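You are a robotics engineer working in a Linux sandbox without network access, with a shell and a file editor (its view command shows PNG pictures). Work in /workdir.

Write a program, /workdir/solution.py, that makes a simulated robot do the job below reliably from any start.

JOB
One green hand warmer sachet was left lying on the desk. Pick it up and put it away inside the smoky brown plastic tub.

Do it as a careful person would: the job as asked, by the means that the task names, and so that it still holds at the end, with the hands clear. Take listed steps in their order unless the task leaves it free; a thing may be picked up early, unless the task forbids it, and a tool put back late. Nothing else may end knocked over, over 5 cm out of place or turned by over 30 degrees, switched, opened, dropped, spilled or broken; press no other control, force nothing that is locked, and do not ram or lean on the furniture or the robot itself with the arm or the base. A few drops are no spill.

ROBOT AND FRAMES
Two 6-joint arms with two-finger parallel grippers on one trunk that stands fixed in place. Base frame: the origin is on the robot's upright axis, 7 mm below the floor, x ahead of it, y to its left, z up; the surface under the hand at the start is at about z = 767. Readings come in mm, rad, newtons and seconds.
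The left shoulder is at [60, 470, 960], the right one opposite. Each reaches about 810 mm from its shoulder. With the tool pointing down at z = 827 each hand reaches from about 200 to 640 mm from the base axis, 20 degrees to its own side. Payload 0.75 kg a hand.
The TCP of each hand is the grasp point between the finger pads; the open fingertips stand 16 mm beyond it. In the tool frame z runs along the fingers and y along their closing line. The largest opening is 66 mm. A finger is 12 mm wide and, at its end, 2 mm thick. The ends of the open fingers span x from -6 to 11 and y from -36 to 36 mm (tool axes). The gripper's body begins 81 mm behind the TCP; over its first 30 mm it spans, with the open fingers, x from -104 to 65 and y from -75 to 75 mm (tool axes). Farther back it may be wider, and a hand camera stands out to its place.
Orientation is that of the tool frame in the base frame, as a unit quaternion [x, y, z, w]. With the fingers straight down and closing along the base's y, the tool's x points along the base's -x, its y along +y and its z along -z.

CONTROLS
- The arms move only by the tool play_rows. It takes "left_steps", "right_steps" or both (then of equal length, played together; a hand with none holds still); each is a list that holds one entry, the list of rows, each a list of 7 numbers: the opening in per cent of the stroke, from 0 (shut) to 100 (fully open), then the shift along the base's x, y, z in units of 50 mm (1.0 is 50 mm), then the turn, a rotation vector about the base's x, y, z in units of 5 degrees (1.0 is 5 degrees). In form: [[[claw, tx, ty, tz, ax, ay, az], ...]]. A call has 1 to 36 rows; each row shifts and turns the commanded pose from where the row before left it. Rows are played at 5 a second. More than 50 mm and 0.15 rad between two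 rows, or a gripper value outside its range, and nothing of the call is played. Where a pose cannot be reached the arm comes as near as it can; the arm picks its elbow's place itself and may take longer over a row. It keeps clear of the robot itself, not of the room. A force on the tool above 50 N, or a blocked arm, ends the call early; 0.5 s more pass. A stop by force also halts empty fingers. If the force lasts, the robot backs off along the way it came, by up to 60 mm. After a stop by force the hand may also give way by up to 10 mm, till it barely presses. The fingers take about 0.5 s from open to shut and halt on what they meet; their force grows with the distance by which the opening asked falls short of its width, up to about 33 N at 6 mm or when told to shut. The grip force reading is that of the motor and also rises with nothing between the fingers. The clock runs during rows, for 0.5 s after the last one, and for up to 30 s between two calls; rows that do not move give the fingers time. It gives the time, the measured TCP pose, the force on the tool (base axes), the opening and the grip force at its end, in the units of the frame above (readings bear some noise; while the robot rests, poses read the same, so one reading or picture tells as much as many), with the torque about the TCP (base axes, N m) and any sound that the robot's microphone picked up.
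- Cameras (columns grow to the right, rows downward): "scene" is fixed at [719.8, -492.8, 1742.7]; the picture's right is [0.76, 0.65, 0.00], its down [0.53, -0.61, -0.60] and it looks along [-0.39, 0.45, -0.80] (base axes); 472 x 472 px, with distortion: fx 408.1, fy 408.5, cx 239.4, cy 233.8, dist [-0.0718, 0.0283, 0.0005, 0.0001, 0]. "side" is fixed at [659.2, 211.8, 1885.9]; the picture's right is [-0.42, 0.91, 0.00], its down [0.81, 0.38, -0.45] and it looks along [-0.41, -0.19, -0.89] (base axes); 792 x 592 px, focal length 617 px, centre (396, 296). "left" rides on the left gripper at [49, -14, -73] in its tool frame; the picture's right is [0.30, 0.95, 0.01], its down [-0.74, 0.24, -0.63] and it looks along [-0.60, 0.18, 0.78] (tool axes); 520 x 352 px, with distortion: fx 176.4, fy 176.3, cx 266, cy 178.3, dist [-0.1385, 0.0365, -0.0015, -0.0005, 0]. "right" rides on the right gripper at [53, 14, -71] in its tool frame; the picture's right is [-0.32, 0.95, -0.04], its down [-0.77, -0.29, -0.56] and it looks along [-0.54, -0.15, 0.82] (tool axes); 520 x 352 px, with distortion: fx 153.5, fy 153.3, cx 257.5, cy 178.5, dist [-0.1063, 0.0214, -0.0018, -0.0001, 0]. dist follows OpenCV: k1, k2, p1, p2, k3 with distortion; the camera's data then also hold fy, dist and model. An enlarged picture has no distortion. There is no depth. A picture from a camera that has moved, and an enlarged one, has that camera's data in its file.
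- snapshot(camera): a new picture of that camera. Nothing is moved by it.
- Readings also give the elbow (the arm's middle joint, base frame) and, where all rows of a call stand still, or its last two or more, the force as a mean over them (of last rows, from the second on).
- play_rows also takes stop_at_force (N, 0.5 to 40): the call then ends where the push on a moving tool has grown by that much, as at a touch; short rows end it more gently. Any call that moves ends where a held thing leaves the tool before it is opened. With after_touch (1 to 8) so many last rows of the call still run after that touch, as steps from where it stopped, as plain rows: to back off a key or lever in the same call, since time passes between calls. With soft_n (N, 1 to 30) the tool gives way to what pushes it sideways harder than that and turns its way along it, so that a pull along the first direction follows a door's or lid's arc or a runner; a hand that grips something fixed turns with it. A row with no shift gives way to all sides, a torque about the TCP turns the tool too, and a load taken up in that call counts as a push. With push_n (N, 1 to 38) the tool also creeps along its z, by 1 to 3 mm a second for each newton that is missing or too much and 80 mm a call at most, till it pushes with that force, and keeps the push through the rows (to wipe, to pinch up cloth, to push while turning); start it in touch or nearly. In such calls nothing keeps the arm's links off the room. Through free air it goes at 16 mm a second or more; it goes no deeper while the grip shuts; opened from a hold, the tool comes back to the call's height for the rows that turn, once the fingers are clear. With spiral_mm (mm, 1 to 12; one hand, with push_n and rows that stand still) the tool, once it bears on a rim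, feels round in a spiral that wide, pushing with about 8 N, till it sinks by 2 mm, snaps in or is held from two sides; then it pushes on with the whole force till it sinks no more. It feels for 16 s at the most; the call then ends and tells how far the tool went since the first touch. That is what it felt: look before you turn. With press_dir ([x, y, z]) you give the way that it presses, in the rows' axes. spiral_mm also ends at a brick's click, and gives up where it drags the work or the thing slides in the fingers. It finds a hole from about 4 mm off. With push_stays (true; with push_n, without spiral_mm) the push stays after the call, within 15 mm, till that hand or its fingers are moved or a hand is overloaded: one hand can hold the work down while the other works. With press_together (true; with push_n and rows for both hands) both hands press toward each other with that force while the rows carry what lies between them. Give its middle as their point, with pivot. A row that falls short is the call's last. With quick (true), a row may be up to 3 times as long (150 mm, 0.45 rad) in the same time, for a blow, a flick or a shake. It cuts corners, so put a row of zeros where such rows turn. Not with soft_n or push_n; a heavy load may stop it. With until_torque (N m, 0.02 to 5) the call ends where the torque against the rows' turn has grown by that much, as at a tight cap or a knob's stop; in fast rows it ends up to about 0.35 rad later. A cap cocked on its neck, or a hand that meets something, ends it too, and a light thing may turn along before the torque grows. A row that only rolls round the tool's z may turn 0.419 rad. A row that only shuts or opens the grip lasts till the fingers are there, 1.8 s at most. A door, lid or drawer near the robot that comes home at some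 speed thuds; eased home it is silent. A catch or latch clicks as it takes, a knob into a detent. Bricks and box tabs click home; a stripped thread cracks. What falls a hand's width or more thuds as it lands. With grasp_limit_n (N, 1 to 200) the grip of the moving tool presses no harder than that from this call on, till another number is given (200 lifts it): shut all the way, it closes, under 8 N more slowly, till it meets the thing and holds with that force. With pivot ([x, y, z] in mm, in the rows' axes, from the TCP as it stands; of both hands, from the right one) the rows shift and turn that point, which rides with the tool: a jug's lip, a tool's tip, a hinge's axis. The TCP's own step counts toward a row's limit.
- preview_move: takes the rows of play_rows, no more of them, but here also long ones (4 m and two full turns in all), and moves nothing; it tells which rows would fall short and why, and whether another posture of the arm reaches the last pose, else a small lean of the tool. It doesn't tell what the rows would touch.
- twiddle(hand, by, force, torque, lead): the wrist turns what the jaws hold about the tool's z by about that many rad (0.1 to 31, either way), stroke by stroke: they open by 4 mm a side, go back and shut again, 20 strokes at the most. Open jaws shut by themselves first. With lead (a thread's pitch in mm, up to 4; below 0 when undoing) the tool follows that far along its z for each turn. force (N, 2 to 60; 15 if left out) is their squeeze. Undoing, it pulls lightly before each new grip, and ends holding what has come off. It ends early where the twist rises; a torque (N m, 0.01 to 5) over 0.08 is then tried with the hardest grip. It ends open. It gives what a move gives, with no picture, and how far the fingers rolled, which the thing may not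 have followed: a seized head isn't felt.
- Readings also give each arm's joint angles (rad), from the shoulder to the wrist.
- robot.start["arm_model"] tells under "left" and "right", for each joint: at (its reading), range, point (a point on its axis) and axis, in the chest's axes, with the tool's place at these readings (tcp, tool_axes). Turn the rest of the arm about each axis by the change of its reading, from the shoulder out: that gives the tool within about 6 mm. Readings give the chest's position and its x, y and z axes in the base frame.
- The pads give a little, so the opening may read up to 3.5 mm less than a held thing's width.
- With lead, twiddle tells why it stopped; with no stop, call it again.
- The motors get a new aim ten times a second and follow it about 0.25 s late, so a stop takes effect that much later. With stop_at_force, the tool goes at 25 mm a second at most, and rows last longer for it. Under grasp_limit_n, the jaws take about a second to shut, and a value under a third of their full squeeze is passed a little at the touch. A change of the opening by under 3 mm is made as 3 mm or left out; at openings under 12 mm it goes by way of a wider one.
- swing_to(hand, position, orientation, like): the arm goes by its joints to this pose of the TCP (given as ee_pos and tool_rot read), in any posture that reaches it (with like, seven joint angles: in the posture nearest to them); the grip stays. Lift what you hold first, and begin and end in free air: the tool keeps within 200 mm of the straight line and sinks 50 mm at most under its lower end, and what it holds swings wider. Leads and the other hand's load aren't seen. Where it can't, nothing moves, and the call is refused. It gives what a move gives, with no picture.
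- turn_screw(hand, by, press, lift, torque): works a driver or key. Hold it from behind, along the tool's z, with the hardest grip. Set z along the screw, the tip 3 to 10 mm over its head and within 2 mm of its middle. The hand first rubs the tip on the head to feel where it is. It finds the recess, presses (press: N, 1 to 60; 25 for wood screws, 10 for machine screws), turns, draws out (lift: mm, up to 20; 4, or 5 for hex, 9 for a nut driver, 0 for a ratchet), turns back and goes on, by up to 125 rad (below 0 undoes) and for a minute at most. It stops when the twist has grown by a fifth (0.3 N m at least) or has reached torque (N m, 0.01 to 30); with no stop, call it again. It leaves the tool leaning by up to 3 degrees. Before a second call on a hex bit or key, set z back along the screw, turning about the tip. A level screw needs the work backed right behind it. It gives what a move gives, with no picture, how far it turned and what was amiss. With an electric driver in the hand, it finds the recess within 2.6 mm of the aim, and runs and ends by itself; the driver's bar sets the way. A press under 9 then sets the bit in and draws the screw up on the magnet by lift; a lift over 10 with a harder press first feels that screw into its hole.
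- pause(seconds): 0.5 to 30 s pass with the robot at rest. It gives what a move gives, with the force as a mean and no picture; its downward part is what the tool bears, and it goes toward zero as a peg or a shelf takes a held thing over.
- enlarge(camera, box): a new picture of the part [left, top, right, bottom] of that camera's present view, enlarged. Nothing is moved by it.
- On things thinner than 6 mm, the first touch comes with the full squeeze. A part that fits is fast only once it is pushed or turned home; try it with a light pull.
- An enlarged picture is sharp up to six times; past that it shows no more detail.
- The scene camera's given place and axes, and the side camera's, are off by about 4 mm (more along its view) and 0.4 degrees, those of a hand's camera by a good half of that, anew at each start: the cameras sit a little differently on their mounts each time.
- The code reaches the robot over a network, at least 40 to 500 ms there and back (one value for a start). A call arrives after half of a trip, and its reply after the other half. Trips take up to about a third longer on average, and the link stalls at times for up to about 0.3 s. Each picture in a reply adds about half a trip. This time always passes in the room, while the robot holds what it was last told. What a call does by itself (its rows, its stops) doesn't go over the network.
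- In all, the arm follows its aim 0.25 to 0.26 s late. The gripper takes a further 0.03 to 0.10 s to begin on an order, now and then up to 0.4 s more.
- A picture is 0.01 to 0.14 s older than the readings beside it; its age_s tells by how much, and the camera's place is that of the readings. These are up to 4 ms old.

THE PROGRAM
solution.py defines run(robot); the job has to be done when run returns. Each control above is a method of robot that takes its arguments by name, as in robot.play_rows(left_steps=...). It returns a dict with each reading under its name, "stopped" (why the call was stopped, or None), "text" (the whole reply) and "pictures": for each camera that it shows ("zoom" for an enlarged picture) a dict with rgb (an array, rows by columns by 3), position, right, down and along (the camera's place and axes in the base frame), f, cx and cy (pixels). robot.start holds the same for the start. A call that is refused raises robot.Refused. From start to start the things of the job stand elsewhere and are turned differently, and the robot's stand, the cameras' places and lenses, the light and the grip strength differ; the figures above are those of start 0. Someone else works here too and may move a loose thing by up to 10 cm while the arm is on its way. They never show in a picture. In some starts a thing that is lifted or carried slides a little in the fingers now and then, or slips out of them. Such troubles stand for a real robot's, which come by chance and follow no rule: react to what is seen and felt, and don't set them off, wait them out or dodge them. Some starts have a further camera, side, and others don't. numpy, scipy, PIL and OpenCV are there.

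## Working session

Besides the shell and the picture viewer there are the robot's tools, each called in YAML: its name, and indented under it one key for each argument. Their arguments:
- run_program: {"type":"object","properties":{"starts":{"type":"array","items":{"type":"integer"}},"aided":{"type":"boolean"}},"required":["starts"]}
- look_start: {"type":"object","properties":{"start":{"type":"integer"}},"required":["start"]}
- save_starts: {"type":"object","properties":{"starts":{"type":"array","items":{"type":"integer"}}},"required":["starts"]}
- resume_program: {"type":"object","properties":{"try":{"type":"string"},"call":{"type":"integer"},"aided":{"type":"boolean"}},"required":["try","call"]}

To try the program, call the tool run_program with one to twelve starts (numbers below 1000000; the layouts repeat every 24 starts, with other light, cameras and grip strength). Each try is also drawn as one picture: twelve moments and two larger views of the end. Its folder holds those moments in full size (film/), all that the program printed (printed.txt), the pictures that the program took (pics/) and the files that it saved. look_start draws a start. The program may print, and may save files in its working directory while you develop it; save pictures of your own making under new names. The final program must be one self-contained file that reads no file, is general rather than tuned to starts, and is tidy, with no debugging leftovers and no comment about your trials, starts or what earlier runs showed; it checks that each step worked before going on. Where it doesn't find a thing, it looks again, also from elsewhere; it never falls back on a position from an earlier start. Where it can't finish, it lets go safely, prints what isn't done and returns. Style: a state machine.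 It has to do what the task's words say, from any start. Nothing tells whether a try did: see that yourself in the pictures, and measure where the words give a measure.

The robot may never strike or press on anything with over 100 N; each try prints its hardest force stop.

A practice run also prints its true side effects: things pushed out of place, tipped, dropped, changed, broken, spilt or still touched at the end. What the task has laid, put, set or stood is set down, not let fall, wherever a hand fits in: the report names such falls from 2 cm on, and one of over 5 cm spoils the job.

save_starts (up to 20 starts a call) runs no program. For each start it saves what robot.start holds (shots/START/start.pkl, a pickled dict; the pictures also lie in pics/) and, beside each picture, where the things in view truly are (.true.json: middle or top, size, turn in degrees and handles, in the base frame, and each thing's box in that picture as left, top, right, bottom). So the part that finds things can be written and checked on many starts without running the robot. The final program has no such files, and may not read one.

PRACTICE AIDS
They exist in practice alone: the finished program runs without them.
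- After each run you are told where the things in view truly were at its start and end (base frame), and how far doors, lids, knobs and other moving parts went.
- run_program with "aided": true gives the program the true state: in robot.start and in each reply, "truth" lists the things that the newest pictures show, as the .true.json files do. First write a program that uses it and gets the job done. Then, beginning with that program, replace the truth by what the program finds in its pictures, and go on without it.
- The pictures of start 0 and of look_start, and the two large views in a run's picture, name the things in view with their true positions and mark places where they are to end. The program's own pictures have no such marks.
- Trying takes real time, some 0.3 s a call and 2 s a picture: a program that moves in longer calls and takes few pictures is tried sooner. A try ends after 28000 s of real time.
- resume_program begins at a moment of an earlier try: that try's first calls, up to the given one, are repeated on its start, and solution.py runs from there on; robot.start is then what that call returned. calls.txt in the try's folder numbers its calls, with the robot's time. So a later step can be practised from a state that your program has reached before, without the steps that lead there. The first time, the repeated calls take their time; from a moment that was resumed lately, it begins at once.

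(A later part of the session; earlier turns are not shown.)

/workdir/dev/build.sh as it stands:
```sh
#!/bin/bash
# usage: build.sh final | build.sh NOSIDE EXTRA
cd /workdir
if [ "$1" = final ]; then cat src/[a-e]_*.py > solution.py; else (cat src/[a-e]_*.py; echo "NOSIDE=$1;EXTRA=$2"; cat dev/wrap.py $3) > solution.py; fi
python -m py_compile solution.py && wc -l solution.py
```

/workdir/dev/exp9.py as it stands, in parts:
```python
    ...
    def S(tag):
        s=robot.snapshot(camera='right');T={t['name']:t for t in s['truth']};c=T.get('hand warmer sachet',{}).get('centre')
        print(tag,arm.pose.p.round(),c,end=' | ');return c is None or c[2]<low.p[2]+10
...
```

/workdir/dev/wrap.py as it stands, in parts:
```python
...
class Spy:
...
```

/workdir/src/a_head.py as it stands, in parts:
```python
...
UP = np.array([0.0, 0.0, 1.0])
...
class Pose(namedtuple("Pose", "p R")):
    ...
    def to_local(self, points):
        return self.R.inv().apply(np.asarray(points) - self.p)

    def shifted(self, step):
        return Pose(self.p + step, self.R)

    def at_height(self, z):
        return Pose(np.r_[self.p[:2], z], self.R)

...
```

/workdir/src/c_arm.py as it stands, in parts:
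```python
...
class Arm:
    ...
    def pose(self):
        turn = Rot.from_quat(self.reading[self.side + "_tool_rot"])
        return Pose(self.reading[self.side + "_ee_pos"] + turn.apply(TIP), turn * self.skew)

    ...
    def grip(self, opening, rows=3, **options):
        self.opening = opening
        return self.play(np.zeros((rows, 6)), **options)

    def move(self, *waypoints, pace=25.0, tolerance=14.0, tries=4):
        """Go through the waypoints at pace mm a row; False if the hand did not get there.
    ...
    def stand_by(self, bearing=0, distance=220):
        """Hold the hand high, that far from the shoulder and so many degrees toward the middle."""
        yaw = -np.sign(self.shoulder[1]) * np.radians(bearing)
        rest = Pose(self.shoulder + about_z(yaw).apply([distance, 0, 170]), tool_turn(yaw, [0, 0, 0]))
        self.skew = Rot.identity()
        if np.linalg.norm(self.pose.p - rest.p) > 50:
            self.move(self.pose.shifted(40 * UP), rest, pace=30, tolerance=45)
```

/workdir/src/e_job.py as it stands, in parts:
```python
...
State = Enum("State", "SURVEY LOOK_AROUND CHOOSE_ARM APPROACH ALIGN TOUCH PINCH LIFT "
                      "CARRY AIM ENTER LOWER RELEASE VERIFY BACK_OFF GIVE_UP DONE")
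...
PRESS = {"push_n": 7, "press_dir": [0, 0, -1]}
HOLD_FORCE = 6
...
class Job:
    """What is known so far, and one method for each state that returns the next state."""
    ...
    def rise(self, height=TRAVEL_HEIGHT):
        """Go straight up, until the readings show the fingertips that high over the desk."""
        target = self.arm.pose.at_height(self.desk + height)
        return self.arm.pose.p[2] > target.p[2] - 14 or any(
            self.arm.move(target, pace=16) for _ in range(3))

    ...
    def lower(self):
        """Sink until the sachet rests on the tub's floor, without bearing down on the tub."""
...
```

```bash
cd /workdir && cat > dev/exp10.py <<'E'
def run(robot):
    robot=Spy(robot);job=Job(robot);T=lambda:robot.T['hand warmer sachet'];S=lambda:np.array(T()['centre'])
    arm=job.arm;o=[]
    for g in(.5,1.):
        arm.grip(12,1);arm.grip(g,3,grasp_limit_n=6);o+=[arm.width,arm.reading['right_gripper_force']]
    print('empty',*o);arm.grip(60,1,grasp_limit_n=200)
    for rep in range(3):
        st=State.SURVEY
        for n in range(20):
            job.visits[st]+=1;st=getattr(job,st.name.lower())()
            if st in(State.PINCH,State.GIVE_UP,State.LOOK_AROUND):break
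        if st is not State.PINCH: print('no pinch',*PATH[-5:]);return
        arm=job.arm;o=[];wf=lambda:'%.1f/%.0f'%(arm.width,arm.reading[arm.side+'_gripper_force'])+'!'*bool(arm.reading['stopped'])
        arm.grip(12,2,grasp_limit_n=200,**PRESS);o.append(wf())
        for _ in range(3):
            width=arm.width;arm.grip(GAP,3,grasp_limit_n=HOLD_FORCE,**PRESS);o.append(wf())
            if arm.width<5 or width-arm.width<.5:break
        g=job.grasp;top=g.pose.at_height(job.desk+150);tr=[];t0=arm.reading['time_s']
        for k in range(3):
            arm.move(top.shifted(-(k%2)*50*UP),pace=16);r=robot.pause(seconds=6);arm.grip(GAP,1)
            if S()[2]<job.desk+30:tr.append('LOST');break
            tr.append('%d'%(arm.pose.to_local(S())[2]))
        o+=[':',*tr,wf()]
        arm.move(g.pose.at_height(job.desk+90),g.pose.at_height(job.desk+30),pace=14)
        for op in(12,20,28,40):arm.grip(op,1,grasp_limit_n=200)
        job.rise()
        if S()[2]>job.desk+60: print(*o,'SNAG');return
        print(*o);arm.stand_by()
GAP=0.8
E
dev/build.sh 1 0 dev/exp10.py
```

```text
981 solution.py
```

run_program:
  starts: [192,194,197,198,204,211,213,208]
  aided: true

```text
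start 192: the program ran to its end; ended at 202 s after 102 calls; force stops 0; side effects: none; picture: runs/025_start192/film.png
truly, at the start (base frame, mm): hand warmer sachet middle [446.0, -417.0, 771.0], turned 78.0 degrees; smoky brown tub middle [368.0, -215.0, 828.0], turned -160.0 degrees
truly, at the end (base frame, mm): hand warmer sachet middle [436.0, -430.0, 774.0]; smoky brown tub middle [368.0, -215.0, 828.0], turned -160.0 degrees
truly, parts that move: side unit top drawer slides from 0 (shut) to 360 (open) mm: 0 at the start, 0 to 0 on the way, 0 at the end; desk fan speed dial turns from 0 (shut) to 120 (open) degrees: 0 at the start, 0 to 0 on the way, 0 at the end; side unit middle drawer slides from 0 (shut) to 360 (open) mm: 27.5 at the start, 27.5 to 27.5 on the way, 27.5 at the end; desk fan vanes turns from 0 (shut) to 180 (open) degrees: 0 at the start, 0 to 0 on the way, 0 at the end
empty 0.2 0.0 0.4 0.1
12.5/0 1.9/7 : 6 5 5 1.7/7
11.2/2 2.1/6 : 2 7 7 1.9/6
11.6/1 2.7/9 : 5 6 5 1.7/7

start 194: the program ran to its end; ended at 255 s after 106 calls; force stops 0; side effects: warmer was dropped, not set down; hand warmer sachet was let fall 10 cm into its place; picture: runs/025_start194/film.png
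truly, at the start (base frame, mm): hand warmer sachet middle [637.0, -189.0, 758.0], turned -11.0 degrees; smoky brown tub middle [397.0, 112.0, 816.0], turned -138.0 degrees
truly, at the end (base frame, mm): hand warmer sachet middle [615.0, -210.0, 761.0]; smoky brown tub middle [397.0, 112.0, 816.0], turned -138.0 degrees
truly, parts that move: side unit top drawer slides from 0 (shut) to 360 (open) mm: 0 at the start, 0 to 0 on the way, 0 at the end; desk fan speed dial turns from 0 (shut) to 120 (open) degrees: 0 at the start, 0 to 0 on the way, 0 at the end; kitchen scale tare button slides from 0 (shut) to 2 (open) mm: -0 at the start, -0 to -0 on the way, -0 at the end; desk fan vanes turns from 0 (shut) to 180 (open) degrees: 0 at the start, 0 to 0 on the way, 0 at the end; side unit middle drawer slides from 0 (shut) to 360 (open) mm: 36 at the start, 36 to 36 on the way, 36 at the end
empty 0.0 0.0 0.0 25.5
12.6/2 1.8/8 : 4 4 6 1.8/7
13.3/3! 1.4/6 : 18 25 LOST 0.0/0!
10.5/1! 1.8/5 : 18 14 15 1.0/4

start 197: the program ran to its end; ended at 244 s after 106 calls; force stops 0; side effects: none; picture: runs/025_start197/film.png
truly, at the start (base frame, mm): hand warmer sachet middle [615.0, -165.0, 772.0], turned -166.0 degrees; smoky brown tub middle [418.0, -29.0, 830.0], turned -134.0 degrees
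truly, at the end (base frame, mm): hand warmer sachet middle [554.0, -183.0, 774.0]; smoky brown tub middle [418.0, -29.0, 830.0], turned -134.0 degrees
truly, parts that move: side unit top drawer slides from 0 (shut) to 360 (open) mm: 0 at the start, 0 to 0 on the way, 0 at the end; desk fan speed dial turns from 0 (shut) to 120 (open) degrees: 0 at the start, 0 to 0 on the way, 0 at the end; desk fan vanes turns from 0 (shut) to 180 (open) degrees: 0 at the start, 0 to 0 on the way, 0 at the end; side unit middle drawer slides from 0 (shut) to 360 (open) mm: 0 at the start, 0 to 0 on the way, 0 at the end; desk lamp switch slides from 0 (shut) to 2 (open) mm: -0 at the start, -0 to -0 on the way, -0 at the end
empty 0.0 26.1 0.4 0.1
10.1/3! 4.7/7 : 13 13 13 2.0/4
10.5/1! 2.0/6 : 11 11 11 2.3/4
12.9/3! 12.9/4 : 1 1 18 1.6/15

start 198: the program ran to its end; ended at 244 s after 119 calls; force stops 0; side effects: none; picture: runs/025_start198/film.png
truly, at the start (base frame, mm): hand warmer sachet middle [580.0, -242.0, 771.0], turned 160.0 degrees; smoky brown tub middle [467.0, -32.0, 828.0], turned 36.0 degrees
truly, at the end (base frame, mm): hand warmer sachet middle [592.0, -199.0, 773.0]; smoky brown tub middle [467.0, -32.0, 828.0], turned 36.0 degrees
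truly, parts that move: side unit top drawer slides from 0 (shut) to 360 (open) mm: 0 at the start, 0 to 0 on the way, 0 at the end; desk fan speed dial turns from 0 (shut) to 120 (open) degrees: 0 at the start, 0 to 0 on the way, 0 at the end; desk fan vanes turns from 0 (shut) to 180 (open) degrees: 0 at the start, 0 to 0 on the way, 0 at the end
empty 0.0 20.3 0.0 20.3
10.4/1 1.4/14 : 5 4 4 1.7/15
12.0/1! 3.8/6 : 10 10 13 1.9/6
10.0/2 5.5/7 5.2/6 : 6 5 4 2.0/6

start 204: the program ran to its end; ended at 247 s after 111 calls; force stops 0; side effects: none; picture: runs/025_start204/film.png
truly, at the start (base frame, mm): hand warmer sachet middle [401.0, -529.0, 759.0], turned 140.0 degrees; smoky brown tub middle [337.0, -221.0, 817.0], turned 23.0 degrees; mug middle [532.0, -391.0, 803.0], turned -159.0 degrees; lid middle [688.0, -363.0, 966.0], turned -87.0 degrees; desk fan vanes middle [730.0, -630.0, 1021.0], turned to 0.0 degrees (shut 0.0, open 180.0)
truly, at the end (base frame, mm): hand warmer sachet middle [391.0, -530.0, 760.0]; smoky brown tub middle [337.0, -221.0, 817.0], turned 23.0 degrees; mug middle [532.0, -391.0, 803.0], turned -159.0 degrees
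truly, parts that move: desk fan vanes turns from 0 (shut) to 180 (open) degrees: 0 at the start, 0 to 0 on the way, 0 at the end; side unit top drawer slides from 0 (shut) to 360 (open) mm: 43.3 at the start, 43.3 to 43.3 on the way, 43.3 at the end; desk fan speed dial turns from 0 (shut) to 120 (open) degrees: 0 at the start, 0 to 0 on the way, 0 at the end; desk lamp switch slides from 0 (shut) to 2 (open) mm: -0 at the start, -0 to -0 on the way, -0 at the end
empty 0.7 0.1 0.0 0.0
10.6/1! 1.6/18 : 4 7 6 1.4/18
10.8/0 8.3/4 1.6/7 : 6 7 7 1.8/8
12.4/1! 9.2/4 8.5/4 8.1/5 : 1 2 3 3.0/4

start 211: the program ran to its end; ended at 166 s after 87 calls; force stops 0; side effects: warmer on the floor; warmer was dropped, not set down; hand warmer sachet was let fall 81 cm into its place; picture: runs/025_start211/film.png
truly, at the start (base frame, mm): hand warmer sachet middle [579.0, -206.0, 762.0], turned -87.0 degrees; smoky brown tub middle [443.0, 48.0, 820.0], turned -139.0 degrees
truly, at the end (base frame, mm): hand warmer sachet middle [505.0, -335.0, 7.0]; smoky brown tub middle [443.0, 48.0, 820.0], turned -139.0 degrees
truly, parts that move: side unit top drawer slides from 0 (shut) to 360 (open) mm: 0 at the start, 0 to 0 on the way, 0 at the end; desk fan speed dial turns from 0 (shut) to 120 (open) degrees: 0 at the start, 0 to 0 on the way, 0 at the end; side unit middle drawer slides from 0 (shut) to 360 (open) mm: 0 at the start, 0 to 0 on the way, 0 at the end
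empty 0.0 17.9 0.0 0.1
13.0/2 8.1/5 7.8/4 : 21 16 29 1.6/5
13.3/6! 13.6/7 : 22 21 23 1.6/4
no pinch app ali tou sur !

start 213: the program ran to its end; ended at 276 s after 118 calls; force stops 0; side effects: none; picture: runs/025_start213/film.png
truly, at the start (base frame, mm): hand warmer sachet middle [609.0, -107.0, 773.0], turned 59.0 degrees; smoky brown tub middle [355.0, 100.0, 830.0], turned 42.0 degrees
truly, at the end (base frame, mm): hand warmer sachet middle [687.0, -172.0, 775.0]; smoky brown tub middle [355.0, 100.0, 830.0], turned 42.0 degrees; desk lamp middle [605.0, 392.0, 997.0], turned -38.0 degrees
truly, parts that move: side unit top drawer slides from 0 (shut) to 360 (open) mm: 0 at the start, 0 to 0 on the way, 0 at the end; desk fan speed dial turns from 0 (shut) to 120 (open) degrees: 0 at the start, 0 to 0 on the way, 0 at the end; side unit middle drawer slides from 0 (shut) to 360 (open) mm: 0 at the start, 0 to 0 on the way, 0 at the end; desk fan vanes turns from 0 (shut) to 180 (open) degrees: 0 at the start, 0 to 0 on the way, 0 at the end; kitchen scale tare button slides from 0 (shut) to 2 (open) mm: -0 at the start, -0 to -0 on the way, -0 at the end
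empty 0.4 0.2 0.0 25.7
11.0/2! 1.5/34 : 13 15 14 1.8/7
10.6/2 6.6/4 6.6/5 : 9 11 11 1.8/18
11.0/2! 1.3/11 : 7 8 6 1.5/9

start 208: the program ran to its end; ended at 225 s after 108 calls; force stops 0; side effects: none; picture: runs/025_start208/film.png
truly, at the start (base frame, mm): hand warmer sachet middle [648.0, -113.0, 754.0], turned 29.0 degrees; smoky brown tub middle [471.0, 46.0, 812.0], turned 57.0 degrees
truly, at the end (base frame, mm): hand warmer sachet middle [628.0, -104.0, 757.0]; smoky brown tub middle [471.0, 46.0, 812.0], turned 57.0 degrees
truly, parts that move: side unit top drawer slides from 0 (shut) to 360 (open) mm: 0 at the start, 0 to 0 on the way, 0 at the end; desk fan speed dial turns from 0 (shut) to 120 (open) degrees: 0 at the start, 0 to 0 on the way, 0 at the end; desk fan vanes turns from 0 (shut) to 180 (open) degrees: 0 at the start, 0 to 0 on the way, 0 at the end
empty 0.3 0.1 0.0 26.0
11.1/1! 1.6/14 : 1 0 1 1.6/14
11.1/2 1.9/12 : 8 8 7 1.6/7
11.9/5! 11.6/4 : 14 15 15 1.6/7
```

```bash
cd /workdir && ls && wc -l src/* dev/*.py && cat dev/build.sh && cat src/a_head.py src/b_vision.py
```

```text
__pycache__
dev
pics
runs
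shots
solution.py
src
start0
   82 src/a_head.py
  236 src/b_vision.py
  150 src/c_arm.py
  116 src/d_plan.py
  309 src/e_job.py
   23 dev/caltub.py
   20 dev/col.py
   17 dev/consist.py
   11 dev/data.py
   16 dev/evalv.py
   65 dev/exp1.py
   29 dev/exp10.py
    4 dev/exp2.py
   40 dev/exp2b.py
   40 dev/exp3.py
   24 dev/exp4.py
   11 dev/exp5.py
   10 dev/exp6.py
    7 dev/exp7.py
   20 dev/exp8.py
   20 dev/exp9.py
   42 dev/lib0.py
   27 dev/mc.py
   15 dev/mont.py
   13 dev/moves.py
    6 dev/mr.py
    9 dev/ortho.py
   39 dev/plan0.py
   39 dev/plan1.py
   27 dev/plan2.py
   17 dev/planall.py
   10 dev/res.py
   27 dev/showfit.py
   19 dev/shrink.py
   15 dev/spy.py
   15 dev/tunefoot.py
   58 dev/wrap.py
   18 dev/x_fault.py
    3 dev/x_tilt.py
 1649 total
#!/bin/bash
# usage: build.sh final | build.sh NOSIDE EXTRA
cd /workdir
if [ "$1" = final ]; then cat src/[a-e]_*.py > solution.py; else (cat src/[a-e]_*.py; echo "NOSIDE=$1;EXTRA=$2"; cat dev/wrap.py $3) > solution.py; fi
python -m py_compile solution.py && wc -l solution.py
"""Put the green hand warmer sachet into the smoky brown tub.

The sachet is wider than the gripper but soft, so a fold of it is pinched up. It is
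carried hanging, and lowered onto the tub's floor before the fingers open.
Lengths are in mm, in the base frame unless said otherwise.
"""
from collections import Counter, namedtuple
from enum import Enum

import cv2
import numpy as np
from scipy.spatial.transform import Rotation as Rot

UP = np.array([0.0, 0.0, 1.0])
DESK_GUESS = 760.0                  # a desk's usual height; replaced by touch
SACHET_SIZE = (118.0, 82.0)
SACHET_THICKNESS = 4.0              # as pressed by the fingertips
TUB_HEIGHT = 122.0
TUB_RIM = (116.0, 77.0, 26.0)       # half length, half width, corner radius
TUB_MOUTH = (110.0, 72.0, 22.0)
TUB_FOOT = (92.0, 54.0, 18.0)
TUB_HANDLES = (127.0, 42.0, 4.0)


# ---------------------------------------------------------------- geometry

class Pose(namedtuple("Pose", "p R")):
    """A frame, given by its origin and its rotation."""

    def to_base(self, points):
        return self.R.apply(points) + self.p

    def to_local(self, points):
        return self.R.inv().apply(np.asarray(points) - self.p)

    def shifted(self, step):
        return Pose(self.p + step, self.R)

    def at_height(self, z):
        return Pose(np.r_[self.p[:2], z], self.R)

    def turned(self, turn, pivot):
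        return Pose(pivot + turn.apply(self.p - pivot), turn * self.R)


def unit(v):
    return np.asarray(v, float) / max(np.linalg.norm(v), 1e-9)


def level(v):
    return np.asarray(v, float) * [1, 1, 0]


def about_z(angle):
    return Rot.from_rotvec(np.multiply.outer(angle, UP))


def heading(v):
    return np.arctan2(v[1], v[0])


def grid(*axes):
    return np.stack(np.meshgrid(*axes, indexing="ij"), -1).reshape(-1, len(axes)).astype(float)


def rounded_outline(half_length, half_width, radius):
    a = np.radians(np.add.outer([0, 90, 180, 270], np.linspace(0.1, 89.9, 7))).ravel()
    ring = np.c_[np.cos(a), np.sin(a)]
    return np.sign(ring) * [half_length - radius, half_width - radius] + radius * ring


def rounded_distance(x, y, half_length, half_width, radius):
    """Signed distance from a rounded rectangle, negative inside."""
    qx, qy = abs(x) - half_length + radius, abs(y) - half_width + radius
    outside = np.hypot(np.maximum(qx, 0), np.maximum(qy, 0))
    return outside + np.minimum(np.maximum(qx, qy), 0) - radius


def hull(points):
    """Convex hull of 2-D points, counter-clockwise."""
    return cv2.convexHull(np.ascontiguousarray(points, np.float32))[:, 0]


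# ------------------------------------------------------------------ vision

SLIDES = grid(range(-98, 99, 7), range(-98, 99, 7), [0], [0], [0], [0])
Sighting = namedtuple("Sighting", "pose score")


class View:
    """A picture with its camera model and maps of colour ratios."""

    def __init__(self, picture):
        self.eye = np.array(picture["position"], float)
        self.axes = np.array([picture["right"], picture["down"], picture["along"]], float)
        self.focal = np.array([picture["f"], picture.get("fy", picture["f"])], float)
        self.centre = np.array([picture["cx"], picture["cy"]], float)
        self.dist = np.array(picture.get("dist", np.zeros(5)), float)
        smooth = cv2.GaussianBlur(np.asarray(picture["rgb"], np.float32), (0, 0), 0.9)
        red, green, blue = np.moveaxis(np.log(smooth + 6), 2, 0)
        self.size = np.array(green.shape[::-1])
        bright = green >= np.median(green)
        self.light, self.green, self.brown = (
            m - np.median(m[bright]) for m in (green, green - red, red - blue))

    def turn(self, turn, pivot):
        self.eye, self.axes = pivot + turn.apply(self.eye - pivot), turn.apply(self.axes)

    def pixels(self, points):
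        """Pixels of points (..., 3); NaN where a point is out of sight."""
        local = (points - self.eye) @ self.axes.T
        depth = np.maximum(local[..., 2], 1e-3)
        x, y = local[..., 0] / depth, local[..., 1] / depth
        k1, k2, p1, p2, k3 = self.dist
        r2 = x * x + y * y
        gain = 1 + r2 * (k1 + r2 * (k2 + r2 * k3))
        uv = np.stack([x * gain + 2 * p1 * x * y + p2 * (r2 + 2 * x * x),
                       y * gain + 2 * p2 * x * y + p1 * (r2 + 2 * y * y)], -1)
        uv = uv * self.focal + self.centre
        uv[(r2 > 8) | ((uv < 0) | (uv > self.size - 1)).any(-1)] = np.nan
        return uv

    def on_plane(self, pixels, height):
        """Where the rays through the pixels meet a level plane."""
        matrix = np.array([[self.focal[0], 0, self.centre[0]],
                           [0, self.focal[1], self.centre[1]], [0, 0, 1]])
        flat = cv2.undistortPointsIter(np.asarray(pixels, float).reshape(-1, 1, 2), matrix,
                                       self.dist, None, None, (cv2.TERM_CRITERIA_COUNT, 30, 0))
        rays = np.c_[flat[:, 0], np.ones(len(flat))] @ self.axes
        return self.eye + rays * ((height - self.eye[2]) / np.minimum(rays[:, 2:], -0.05))

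    def sample(self, image, points):
        """Values of a map at points (n, m, 3); NaN where out of sight."""
        uv = np.nan_to_num(self.pixels(points), nan=-9).astype(np.float32)
        return cv2.remap(image, uv, None, cv2.INTER_LINEAR, borderValue=(np.nan,) * 4)


class Patch:
    """A green region of a view, laid onto a level plane."""

    def __init__(self, view, points, height):
        self.view, self.outline = view, hull(points[:, :2])
        m = cv2.moments(self.outline)
        area = max(m["m00"], 1e-6)
        self.centre = np.array([m["m10"] / area, m["m01"] / area, height])
        self.share = area / np.prod(SACHET_SIZE)
        self.span = 2 * cv2.minEnclosingCircle(self.outline)[1]

    def extent(self, direction):
        """How far the patch reaches from its centre along a direction."""
        return ((self.outline - self.centre[:2]) @ direction[:2]).max()

    def depths(self, points):
        """How far inside each side of the outline the points lie."""
        sides = np.roll(self.outline, -1, 0) - self.outline
        normals = np.c_[sides[:, 1], -sides[:, 0]] / np.linalg.norm(sides, axis=1, keepdims=True)
        return (self.outline * normals).sum(1) - np.asarray(points)[..., :2] @ normals.T

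    def edge(self, direction):
        """How far a ray from the centre runs before it leaves the patch."""
        gaps = self.depths(self.centre)
        rates = gaps - self.depths(self.centre + direction)
        return (gaps[rates > 0] / rates[rates > 0]).min()

    def matched_to(self, whole):
        """This close view of the sachet, corrected by the whole of it as it was seen before.

        What the picture's edge cuts off is filled in; else the size tells the plane's height.
        """
        body, centre = grid(range(-80, 81, 4), range(-80, 81, 4), [0]), self.centre
        body = body[whole.depths(whole.centre + body).min(1) > 0]
        for _ in range(12):
            seen = ~np.isnan(self.view.pixels(centre + body)[:, 0])
            centre = self.centre - body[seen].sum(0) / max(seen.sum(), 1)
        if seen.mean() < 0.93 and self.share < 0.93 * whole.share:
            return Patch(whole.view, whole.outline + (centre - whole.centre)[:2], centre[2])
        eye, drop = self.view.eye, self.view.eye[2] - centre[2]
        scale = np.clip(np.sqrt(whole.share / self.share), 1 - 15 / drop, 1 + 12 / drop)
        return Patch(self.view, eye[:2] + scale * (self.outline - eye[:2]), eye[2] - scale * drop)


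def green_mask(view):
    mask = (view.green > 0.10) & (view.green + view.brown > -0.02) & (view.light > -1.1)
    mask = cv2.morphologyEx(mask.astype(np.uint8), cv2.MORPH_OPEN, np.ones((3, 3)))
    return cv2.morphologyEx(mask, cv2.MORPH_CLOSE, np.ones((5, 5)))


def green_patches(view, height):
    """The green regions of a view; pieces that fit into one sachet are joined."""
    mask = green_mask(view)
    contours, _ = cv2.findContours(mask, cv2.RETR_EXTERNAL, cv2.CHAIN_APPROX_NONE)
    patches = []
    for contour in sorted(contours, key=cv2.contourArea, reverse=True)[:12]:
        inside = (cv2.fillPoly(np.zeros_like(mask), [contour], 1) & mask) > 0
        if cv2.contourArea(contour) < 25 or np.percentile(view.green[inside], 75) < 0.14:
            continue
        piece = Patch(view, view.on_plane(contour[:, 0], height), height)
        for i, patch in enumerate(patches):
            joined = Patch(view, np.vstack([patch.outline, piece.outline]), height)
            if joined.span < 1.15 * np.hypot(*SACHET_SIZE) and joined.share < 1.25:
                patches[i] = joined
                break
        else:
            patches.append(piece)
    return patches


def likeliest_sachet(views, height, expected):
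    """The patch most like the sachet. Near the expected place a crumpled one will do."""
    def rating(patch):
        near = expected is not None and np.linalg.norm(level(patch.centre - expected)) < 170
        return min(patch.share, 1 / patch.share) + 0.35 * near

    patches = [patch for view in views for patch in green_patches(view, height)
               if patch.span < 200 and 150 < patch.centre[0] < 900 and abs(patch.centre[1]) < 1100]
    return max((patch for patch in patches if rating(patch) > 0.5), key=rating, default=None)


def bare_share(patch, spot):
    """How much of the ground round a spot looks like the desk beside the patch."""
    view = patch.view
    ring = about_z(np.linspace(0, 2 * np.pi, 24, endpoint=False)).apply([1, 0, 0])
    beside = view.sample(view.brown, (patch.centre + 80 * ring)[None])
    around = spot + np.multiply.outer([20, 40, 60], ring)
    if np.isnan(beside).all():
        return 0.0
    like_desk = abs(view.sample(view.brown, around) - np.nanmedian(beside)) < 0.05
    return np.mean(like_desk | (view.sample(view.green, around) > 0.10))


def spaced_along(corners, height, count):
    """Evenly spaced points on a level counter-clockwise loop, and their outward normals."""
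    corners = np.vstack([corners, corners[:1]])
    arc = np.r_[0, np.cumsum(np.linalg.norm(np.diff(corners, axis=0), axis=1))]
    at = np.linspace(0, arc[-1], count, endpoint=False)
    points = np.c_[np.interp(at, arc, corners[:, 0]), np.interp(at, arc, corners[:, 1]),
                   np.full(count, height)]
    normals = np.cross(np.roll(points, -1, 0) - np.roll(points, 1, 0), UP)
    return points, normals / np.linalg.norm(normals, axis=1, keepdims=True)


def wall_edges(tub, eye):
    """Where the tub's walls end as seen from eye, with normals away from them (tub frame).

    These are the tub's outline and the border of its paler floor.
    """
    eye, rim_height, foot = tub.to_local(eye), TUB_HEIGHT - 2, rounded_outline(*TUB_FOOT)
    foot_at_rim = eye[:2] + (foot - eye[:2]) * (1 - rim_height / eye[2])
    outline, outward = spaced_along(hull(np.vstack([rounded_outline(*TUB_RIM), foot_at_rim])),
                                    rim_height, 90)
    on_handle = rounded_distance(*outline.T[:2], *TUB_HANDLES) < 0
    outline[on_handle, 0] = np.sign(outline[on_handle, 0]) * TUB_HANDLES[0]
    floor, to_wall = spaced_along(foot, 2, 50)
    inside = ((floor - eye) * to_wall).sum(1) > 0
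    return np.vstack([outline, floor[inside]]), np.vstack([outward, -1.5 * to_wall[inside]])


def tub_scores(view, tub, changes, pivot, gap):
    """For each change of pose, how much of the walls' edges is browner and darker on the wall.

    A change is a shift and a rotation vector about the pivot.
    """
    points, normals = wall_edges(tub, view.eye)
    turns = Rot.from_rotvec(changes[:, 3:]).as_matrix().transpose(0, 2, 1)
    origins = pivot + changes[:, None, :3]
    maps = np.dstack([view.brown, view.light, view.green])
    wall, beside = (view.sample(maps, (tub.to_base(points + side * normals) - pivot) @ turns + origins)
                    for side in (-gap, gap))
    browner = np.clip((wall[..., 0] - beside[..., 0]) / 0.10, -0.5, 1)
    darker = np.clip((beside[..., 1] - wall[..., 1]) / 0.20, 0, 1)
    usable = ((beside[..., 1] > -0.9) & (wall[..., 1] > -1.2)
              & (np.maximum(wall[..., 2], beside[..., 2]) < 0.18))
    return np.where(usable, browner * (0.4 + 0.6 * darker), 0).mean(1)


def fit_tub(view, tub, pivot, spread, caution=0.0):
    """Refine the tub's pose by a narrowing random search."""
    rng = np.random.default_rng(0)
    mean, cov = np.zeros(6), 1.5 * np.eye(6)
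    for gap in np.geomspace(10, 3, 12):
        trials = rng.multivariate_normal(mean, cov, 1200)
        scores = tub_scores(view, tub, trials * spread, pivot, gap)
        best = np.argsort(caution * (trials ** 2).sum(1) - scores)[:60]
        mean, cov = trials[best].mean(0), 1.5 * np.cov(trials[best].T) + 1e-3 * np.eye(6)
    shift, turn = np.split(mean * spread, 2)
    return Sighting(tub.turned(Rot.from_rotvec(turn), pivot).shifted(shift), scores[best].mean())


def search_tub(view, desk):
    """The upright tub that best explains a view."""
    xs, ys = np.arange(150, 950, 6), np.arange(-900, 900, 6)
    cells = grid(xs, ys, [desk + 0.7 * TUB_HEIGHT]).reshape(len(xs), len(ys), 3)
    not_pink = view.green + view.brown > 0
    brown = np.nan_to_num(view.sample(np.clip(view.brown, 0, 0.4) * not_pink, cells))
    blobs = cv2.GaussianBlur(brown, (0, 0), 7) - 0.7 * cv2.GaussianBlur(brown, (0, 0), 25)
    found, slides = [], SLIDES[::2]
    for _ in range(3):
        spot = cells.reshape(-1, 3)[blobs.argmax()]
        blobs[np.linalg.norm(cells - spot, axis=2) < 130] = -1
        for yaw in np.radians(np.arange(0, 180, 9)):
            tub = Pose(level(spot) + desk * UP, about_z(yaw))
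            scores = tub_scores(view, tub, slides, tub.p, 8)
            found.append(Sighting(tub.shifted(slides[scores.argmax(), :3]), scores.max()))
    found.sort(key=lambda sighting: -sighting.score)
    return max((fit_tub(view, tub, tub.p, [6, 6, 0, 0, 0, 0.06]) for tub, _ in found[:3]),
               key=lambda sighting: sighting.score)


def tub_has_moved(views_and_tubs):
    """Whether the views fit the tub better somewhere else than where each saw it before."""
    scores = np.mean([tub_scores(view, tub, SLIDES, tub.p, 6) for view, tub in views_and_tubs], 0)
    stayed = np.linalg.norm(SLIDES, axis=1) < 12
    return scores[~stayed].max() > scores[stayed].max() + 0.03


def lies_in(tub, patch):
    x, y, _ = tub.to_local(patch.centre)
    return rounded_distance(x, y, *TUB_FOOT) < 8
```

```bash
cd /workdir && cat src/c_arm.py src/d_plan.py
```

```text
# -------------------------------------------------------------------- arms

DOWN = Rot.from_quat([0, 1, 0, 0])
TIP = np.array([2.5, 0.0, 16.0])        # middle of the fingertips, from the TCP
WRIST = np.array([-2.5, 0.0, -216.0])   # from the fingertips
LINK = 303.0                            # upper arm and forearm alike
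REACH = 596.0                           # shoulder to wrist, short of a straight elbow
SAG = 35.0                              # the wrist hangs up to this far under its aim
STROKE = 66.0


def tool_turn(yaw, lean):
    """Fingers down, turned by yaw about the vertical, then leaned by a level rotation vector."""
    return Rot.from_rotvec(lean) * about_z(yaw) * DOWN


def steps_along(path):
    """The TCP's shifts and turns from pose to pose, and a last step at rest."""
    steps = []
    for a, b in zip(path, path[1:]):
        shift, turn = b.to_base(-TIP) - a.to_base(-TIP), (b.R * a.R.inv()).as_rotvec()
        parts = int(max(np.linalg.norm(shift) / 40, np.linalg.norm(turn) / 0.13)) + 1
        steps += [np.r_[shift, turn] / parts] * parts
    return steps + [np.zeros(6)]


class Arm:
    """One arm. Its poses are those of the fingertips, with the tool's axes."""

    def __init__(self, robot, side):
        self.robot, self.side, self.reading = robot, side, robot.start
        self.opening = STROKE
        self.skew = Rot.identity()      # the hand's true axes in the axes that are read
        self.shoulder = np.add(robot.start["chest position"],
                               robot.start["arm_model"][side]["point"][1])
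        picture = robot.start["pictures"][side]
        self.camera = self.pose.to_local(picture["position"])
        self.gaze = self.pose.R.inv().apply(picture["along"])

    @property
    def pose(self):
        turn = Rot.from_quat(self.reading[self.side + "_tool_rot"])
        return Pose(self.reading[self.side + "_ee_pos"] + turn.apply(TIP), turn * self.skew)

    @property
    def width(self):
        return self.reading[self.side + "_width"]

    def look(self):
        view, hand = View(self.robot.snapshot(camera=self.side)["pictures"][self.side]), self.pose
        view.turn(hand.R * self.skew * hand.R.inv(), hand.p)
        return view

    def true_up(self, thing, view):
        """Correct hand and view by an upright thing that seems to lean; give its true pose."""
        hand, error = self.pose, Rot.from_rotvec(np.cross(thing.R.apply(UP), UP))
        self.skew = self.skew * hand.R.inv() * error * hand.R
        view.turn(error, hand.p)
        return thing.turned(error, hand.p)

    def body(self, opening):
        """Points on the outside of fingers, rail, wrist and both camera housings."""
        y = opening / 2
        edges = [([-8, y + 2, 0], [-32, y + 27, -71], 5), ([8, y + 2, 0], [31, y + 27, -71], 5),
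                 ([-27, 75, -96], [26, 75, -96], 3), ([-27, 75, -118], [26, 75, -118], 3),
                 ([-29, 56, -96], [-37, 0, -96], 4), ([28, 56, -96], [34, 0, -96], 4),
                 ([-98, 26, -114], [-57, 26, -134], 4), ([-107, 26, -134], [-98, 0, -114], 2),
                 ([26, 30, -120], [26, 30, -216], 4), ([-35, 30, -120], [-30, 30, -216], 4)]
        half = np.vstack([np.linspace(*edge) for edge in edges])
        housing = np.array([[7, 8, 0], [14, 8, -12], [-5, 8, -8]])
        return np.vstack([half, half * [1, -1, 1],
                          self.camera + housing, self.camera + housing * [1, -1, 1]])

    def outward(self, point):
        return unit(level(point - self.shoulder))

    def stretch(self, pose):
        return np.linalg.norm(pose.to_base(WRIST) + SAG * UP - self.shoulder)

    def reaches(self, tips, turn, reach=REACH):
        """Whether the wrist is within reach and bent enough to stay steerable."""
        wrist = np.atleast_2d(tips) + turn.apply(WRIST) + SAG * UP - self.shoulder
        far, flat = np.linalg.norm(wrist, axis=1), np.linalg.norm(wrist[:, :2], axis=1)
        forearm = np.arctan2(wrist[:, 2], flat) - np.arccos(np.minimum(far / (2 * LINK), 1))
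        fingers = turn.apply(UP)
        bend = forearm - np.arctan2(fingers[2], wrist[:, :2] @ fingers[:2] / flat)
        return (far <= reach) & (flat > 170) & (bend > 0.3)

    def within_reach(self, pose):
        """The pose, leaned outward about the fingertips as far as the arm's length needs."""
        step = Rot.from_rotvec(0.005 * np.cross(self.outward(pose.p), UP))
        for _ in range(240):
            if self.stretch(pose) <= REACH:
                break
            pose = Pose(pose.p, step * pose.R)
        return pose

    def coordinates(self, pose):
        """Position, yaw and lean; the yaw is kept within half a turn of the arm's own."""
        fingers = pose.R.apply(UP)
        lean = unit(np.cross(-UP, fingers)) * np.arccos(np.clip(-fingers[2], -1, 1))
        yaw = heading((Rot.from_rotvec(-lean) * pose.R).apply([-1, 0, 0]))
        own = heading(self.outward(pose.p))
        return np.r_[pose.p, own + (yaw - own + np.pi) % (2 * np.pi) - np.pi, lean]

    def roll(self, pose):
        return self.coordinates(pose)[3] - heading(self.outward(pose.p))

    def play(self, steps, **options):
        """Play steps (shift in mm, turn in rad); False if the robot stopped them."""
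        scale = [50] * 3 + [np.radians(5)] * 3
        rows = [[100 * self.opening / STROKE, *map(float, step / scale)] for step in steps]
        for first in range(0, len(rows), 36):
            options[self.side + "_steps"] = [rows[first:first + 36]]
            self.reading = self.robot.play_rows(**options)
            if self.reading["stopped"]:
                return False
        return True

    def grip(self, opening, rows=3, **options):
        self.opening = opening
        return self.play(np.zeros((rows, 6)), **options)

    def move(self, *waypoints, pace=25.0, tolerance=14.0, tries=4):
        """Go through the waypoints at pace mm a row; False if the hand did not get there.

        The soft joints leave the hand short, so what remains of the path is played again.
        """
        path, marks = [], [self.coordinates(pose) for pose in (self.pose, *waypoints)]
        for a, b in zip(marks, marks[1:]):
            count = max(np.linalg.norm(b[:3] - a[:3]) / pace, np.linalg.norm(b[3:] - a[3:]) / 0.11)
            for c in np.linspace(a, b, int(count) + 2)[1:]:
                path.append(self.within_reach(Pose(c[:3], tool_turn(c[3], c[4:]))))
        for _ in range(tries):
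            if not self.play(steps_along([self.pose] + path)):
                return False
            gaps = [np.linalg.norm(pose.p - self.pose.p) for pose in path]
            if gaps[-1] <= tolerance:
                break
            path = path[min(np.argmin(gaps) + 1, len(path) - 1):]
        return gaps[-1] <= tolerance + 10

    def stand_by(self, bearing=0, distance=220):
        """Hold the hand high, that far from the shoulder and so many degrees toward the middle."""
        yaw = -np.sign(self.shoulder[1]) * np.radians(bearing)
        rest = Pose(self.shoulder + about_z(yaw).apply([distance, 0, 170]), tool_turn(yaw, [0, 0, 0]))
        self.skew = Rot.identity()
        if np.linalg.norm(self.pose.p - rest.p) > 50:
            self.move(self.pose.shifted(40 * UP), rest, pace=30, tolerance=45)


# ---------------------------------------------------------------- planning

PINCH_OPENING = 60.0
HEM = 12.0                  # how far inside the sachet's end the outer finger comes down
RELEASE_OPENING = 40.0
SET_DOWN_HEIGHT = 33.0      # of the fingertips, when the hanging end rests on the ground
ROLLS = np.arange(-160, 161, 10)

Grasp = namedtuple("Grasp", "pose end shortfall")   # end: the way to the sachet's pinched end
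Plan = namedtuple("Plan", "choice cost")
NO_PLAN = Plan(None, np.inf)


def grasp_on(arm, patch, turn, end):
    """The pinch with both fingers on the sachet near one of its ends, or as close as reach allows."""
    offset = max(patch.edge(end) - HEM - PINCH_OPENING / 2, 0.0)
    pose = Pose(patch.centre + offset * end, turn)
    shortfall = max(arm.stretch(pose) + 8 - REACH, 0)
    return Grasp(pose.shifted(-shortfall * arm.outward(pose.p)), end, shortfall)


def viewpoint(pinch):
    """The pose as straight over a pinch as still lets the hand's camera see the whole sachet."""
    x, _, z = pinch.R.inv().apply(UP)
    return Pose(pinch.to_base([np.clip(-80 * x / z, -36, -21), 0, -80]), pinch.R)


def tub_clearance(tub, points):
    """The least distance of points from the tub, taken as a block as wide as its rim."""
    x, y, z = tub.to_local(points).T
    aside = np.minimum(rounded_distance(x, y, *TUB_RIM), rounded_distance(x, y, *TUB_HANDLES))
    return np.maximum(aside, z - TUB_HEIGHT).min()


def crowding(pinch, body, tub):
    """The cost of coming close to desk or tub, on the whole way down to a pinch."""
    way = np.linspace(pinch.to_base(body), viewpoint(pinch).to_base(body), 3)
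    from_tub = tub_clearance(tub, np.vstack(way))
    from_desk = pinch.R.apply(body[body[:, 2] < -60])[:, 2].min()
    if min(from_tub, from_desk) < 10:
        return np.inf
    return 0.08 * max(42 - from_tub, 0) ** 2 + 2 * max(30 - from_desk, 0)


def plan_grasp(arm, patch, tub, place, missed_ends):
    """The best reachable pinch: along the sachet, over bare desk and clear of the tub."""
    body, best = arm.body(PINCH_OPENING), NO_PLAN
    for roll in np.radians(ROLLS):
        yaw = heading(arm.outward(patch.centre)) + roll
        across, closing = about_z(yaw).apply([[1, 0, 0], [0, 1, 0]])
        for end in (closing, -closing):
            hold_cost = (0.35 * (patch.extent(across) + patch.extent(-across))
                         - 0.4 * min(patch.edge(end) + patch.extent(-end), SACHET_SIZE[0])
                         - 40 * bare_share(patch, patch.centre + (patch.edge(end) - HEM) * end)
                         + 5 * abs(roll - arm.roll(place))
                         + sum(12 * max(end @ missed, 0) ** 8 for missed in missed_ends))
            for tilt in range(-50, 51, 5):
                grasp = grasp_on(arm, patch, tool_turn(yaw, np.radians(tilt) * closing), end)
                cost = hold_cost + 0.012 * tilt ** 2 + 2 * grasp.shortfall
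                if cost < best.cost and patch.depths(grasp.pose.p).min() > HEM:
                    cost += crowding(grasp.pose, body, tub)
                    if cost < best.cost and arm.reaches(*grasp.pose)[0]:
                        best = Plan(grasp, cost)
    return best


def lowest_heights(spots, points, margins):
    """How low the fingertips may sink at each spot with each margin to the tub (tub frame)."""
    x, y = spots[:, :1] + points[:, 0], spots[:, 1:] + points[:, 1]
    from_mouth = rounded_distance(x, y, *TUB_MOUTH)
    from_rim = rounded_distance(x, y, TUB_HANDLES[0], *TUB_RIM[1:])
    for margin in margins:
        ground = np.clip(((from_mouth + margin) / 19 + 1) * TUB_HEIGHT, 3, TUB_HEIGHT + margin)
        ground[from_rim > 2 * margin] = 2 * margin
        yield np.maximum((ground - points[:, 2]).max(1), SET_DOWN_HEIGHT)


def plan_place(arm, tub, like=None, leeway=0):
    """The reachable hand pose that takes the sachet to the tub's floor with most room to spare.

    With like, the hand is turned by no more than leeway degrees from that pose.
    """
    if like is None:
        own = heading(arm.outward(tub.p))
        roll, out, aside = np.radians(grid(ROLLS, range(0, 57, 4), (-10, 0, 10))).T
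        turns = tool_turn(own + roll, about_z(own).apply(np.c_[aside, -out, 0 * out]))
        squint = np.arccos(-turns.apply(arm.gaze)[:, 2].clip(-1, 1))
        efforts = (12 * np.hypot(out, aside) + 1.5 * abs(roll - arm.roll(arm.pose))
                   + 35 * np.maximum(squint - 0.7, 0))
    else:
        nudges = np.radians(grid(*[np.linspace(-leeway, leeway, 5)] * 3))
        turns = Rot.from_rotvec(nudges * [1, 1, 0.5]) * like.R
        efforts = 12 * np.linalg.norm(nudges, axis=1)
    body, sachet = arm.body(RELEASE_OPENING), grid((-48, 48), (-30, 30), [0])
    floor = grid(range(-66, 67, 6), range(-30, 31, 6), [SET_DOWN_HEIGHT])
    best = NO_PLAN
    for i in np.argsort(efforts):
        if efforts[i] > best.cost:
            break
        spots = floor[arm.reaches(tub.to_base(floor), turns[i], REACH + 6), :2]
        if len(spots) == 0:
            continue
        turn = tub.R.inv() * turns[i]
        heights = np.array([*lowest_heights(spots, turn.apply(body), (7, 13, 22))])
        corners = spots[:, None] + turn.apply(sachet)[:, :2]
        overlap = rounded_distance(*corners.T, *TUB_FOOT).clip(0).max(0)
        tips = tub.to_base(np.c_[spots, heights[0]])
        costs = ([0.6, 0.5, 0.25] @ (heights - SET_DOWN_HEIGHT) + 0.3 * overlap
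                 + 0.05 * np.linalg.norm(spots * [1, 2], axis=1) + efforts[i])
        costs[~arm.reaches(tips, turns[i], REACH - 15)] += 2
        costs[~arm.reaches(tips, turns[i])] = np.inf
        if costs.min() < best.cost:
            best = Plan(Pose(tips[costs.argmin()], turns[i]), costs.min())
    return best
```

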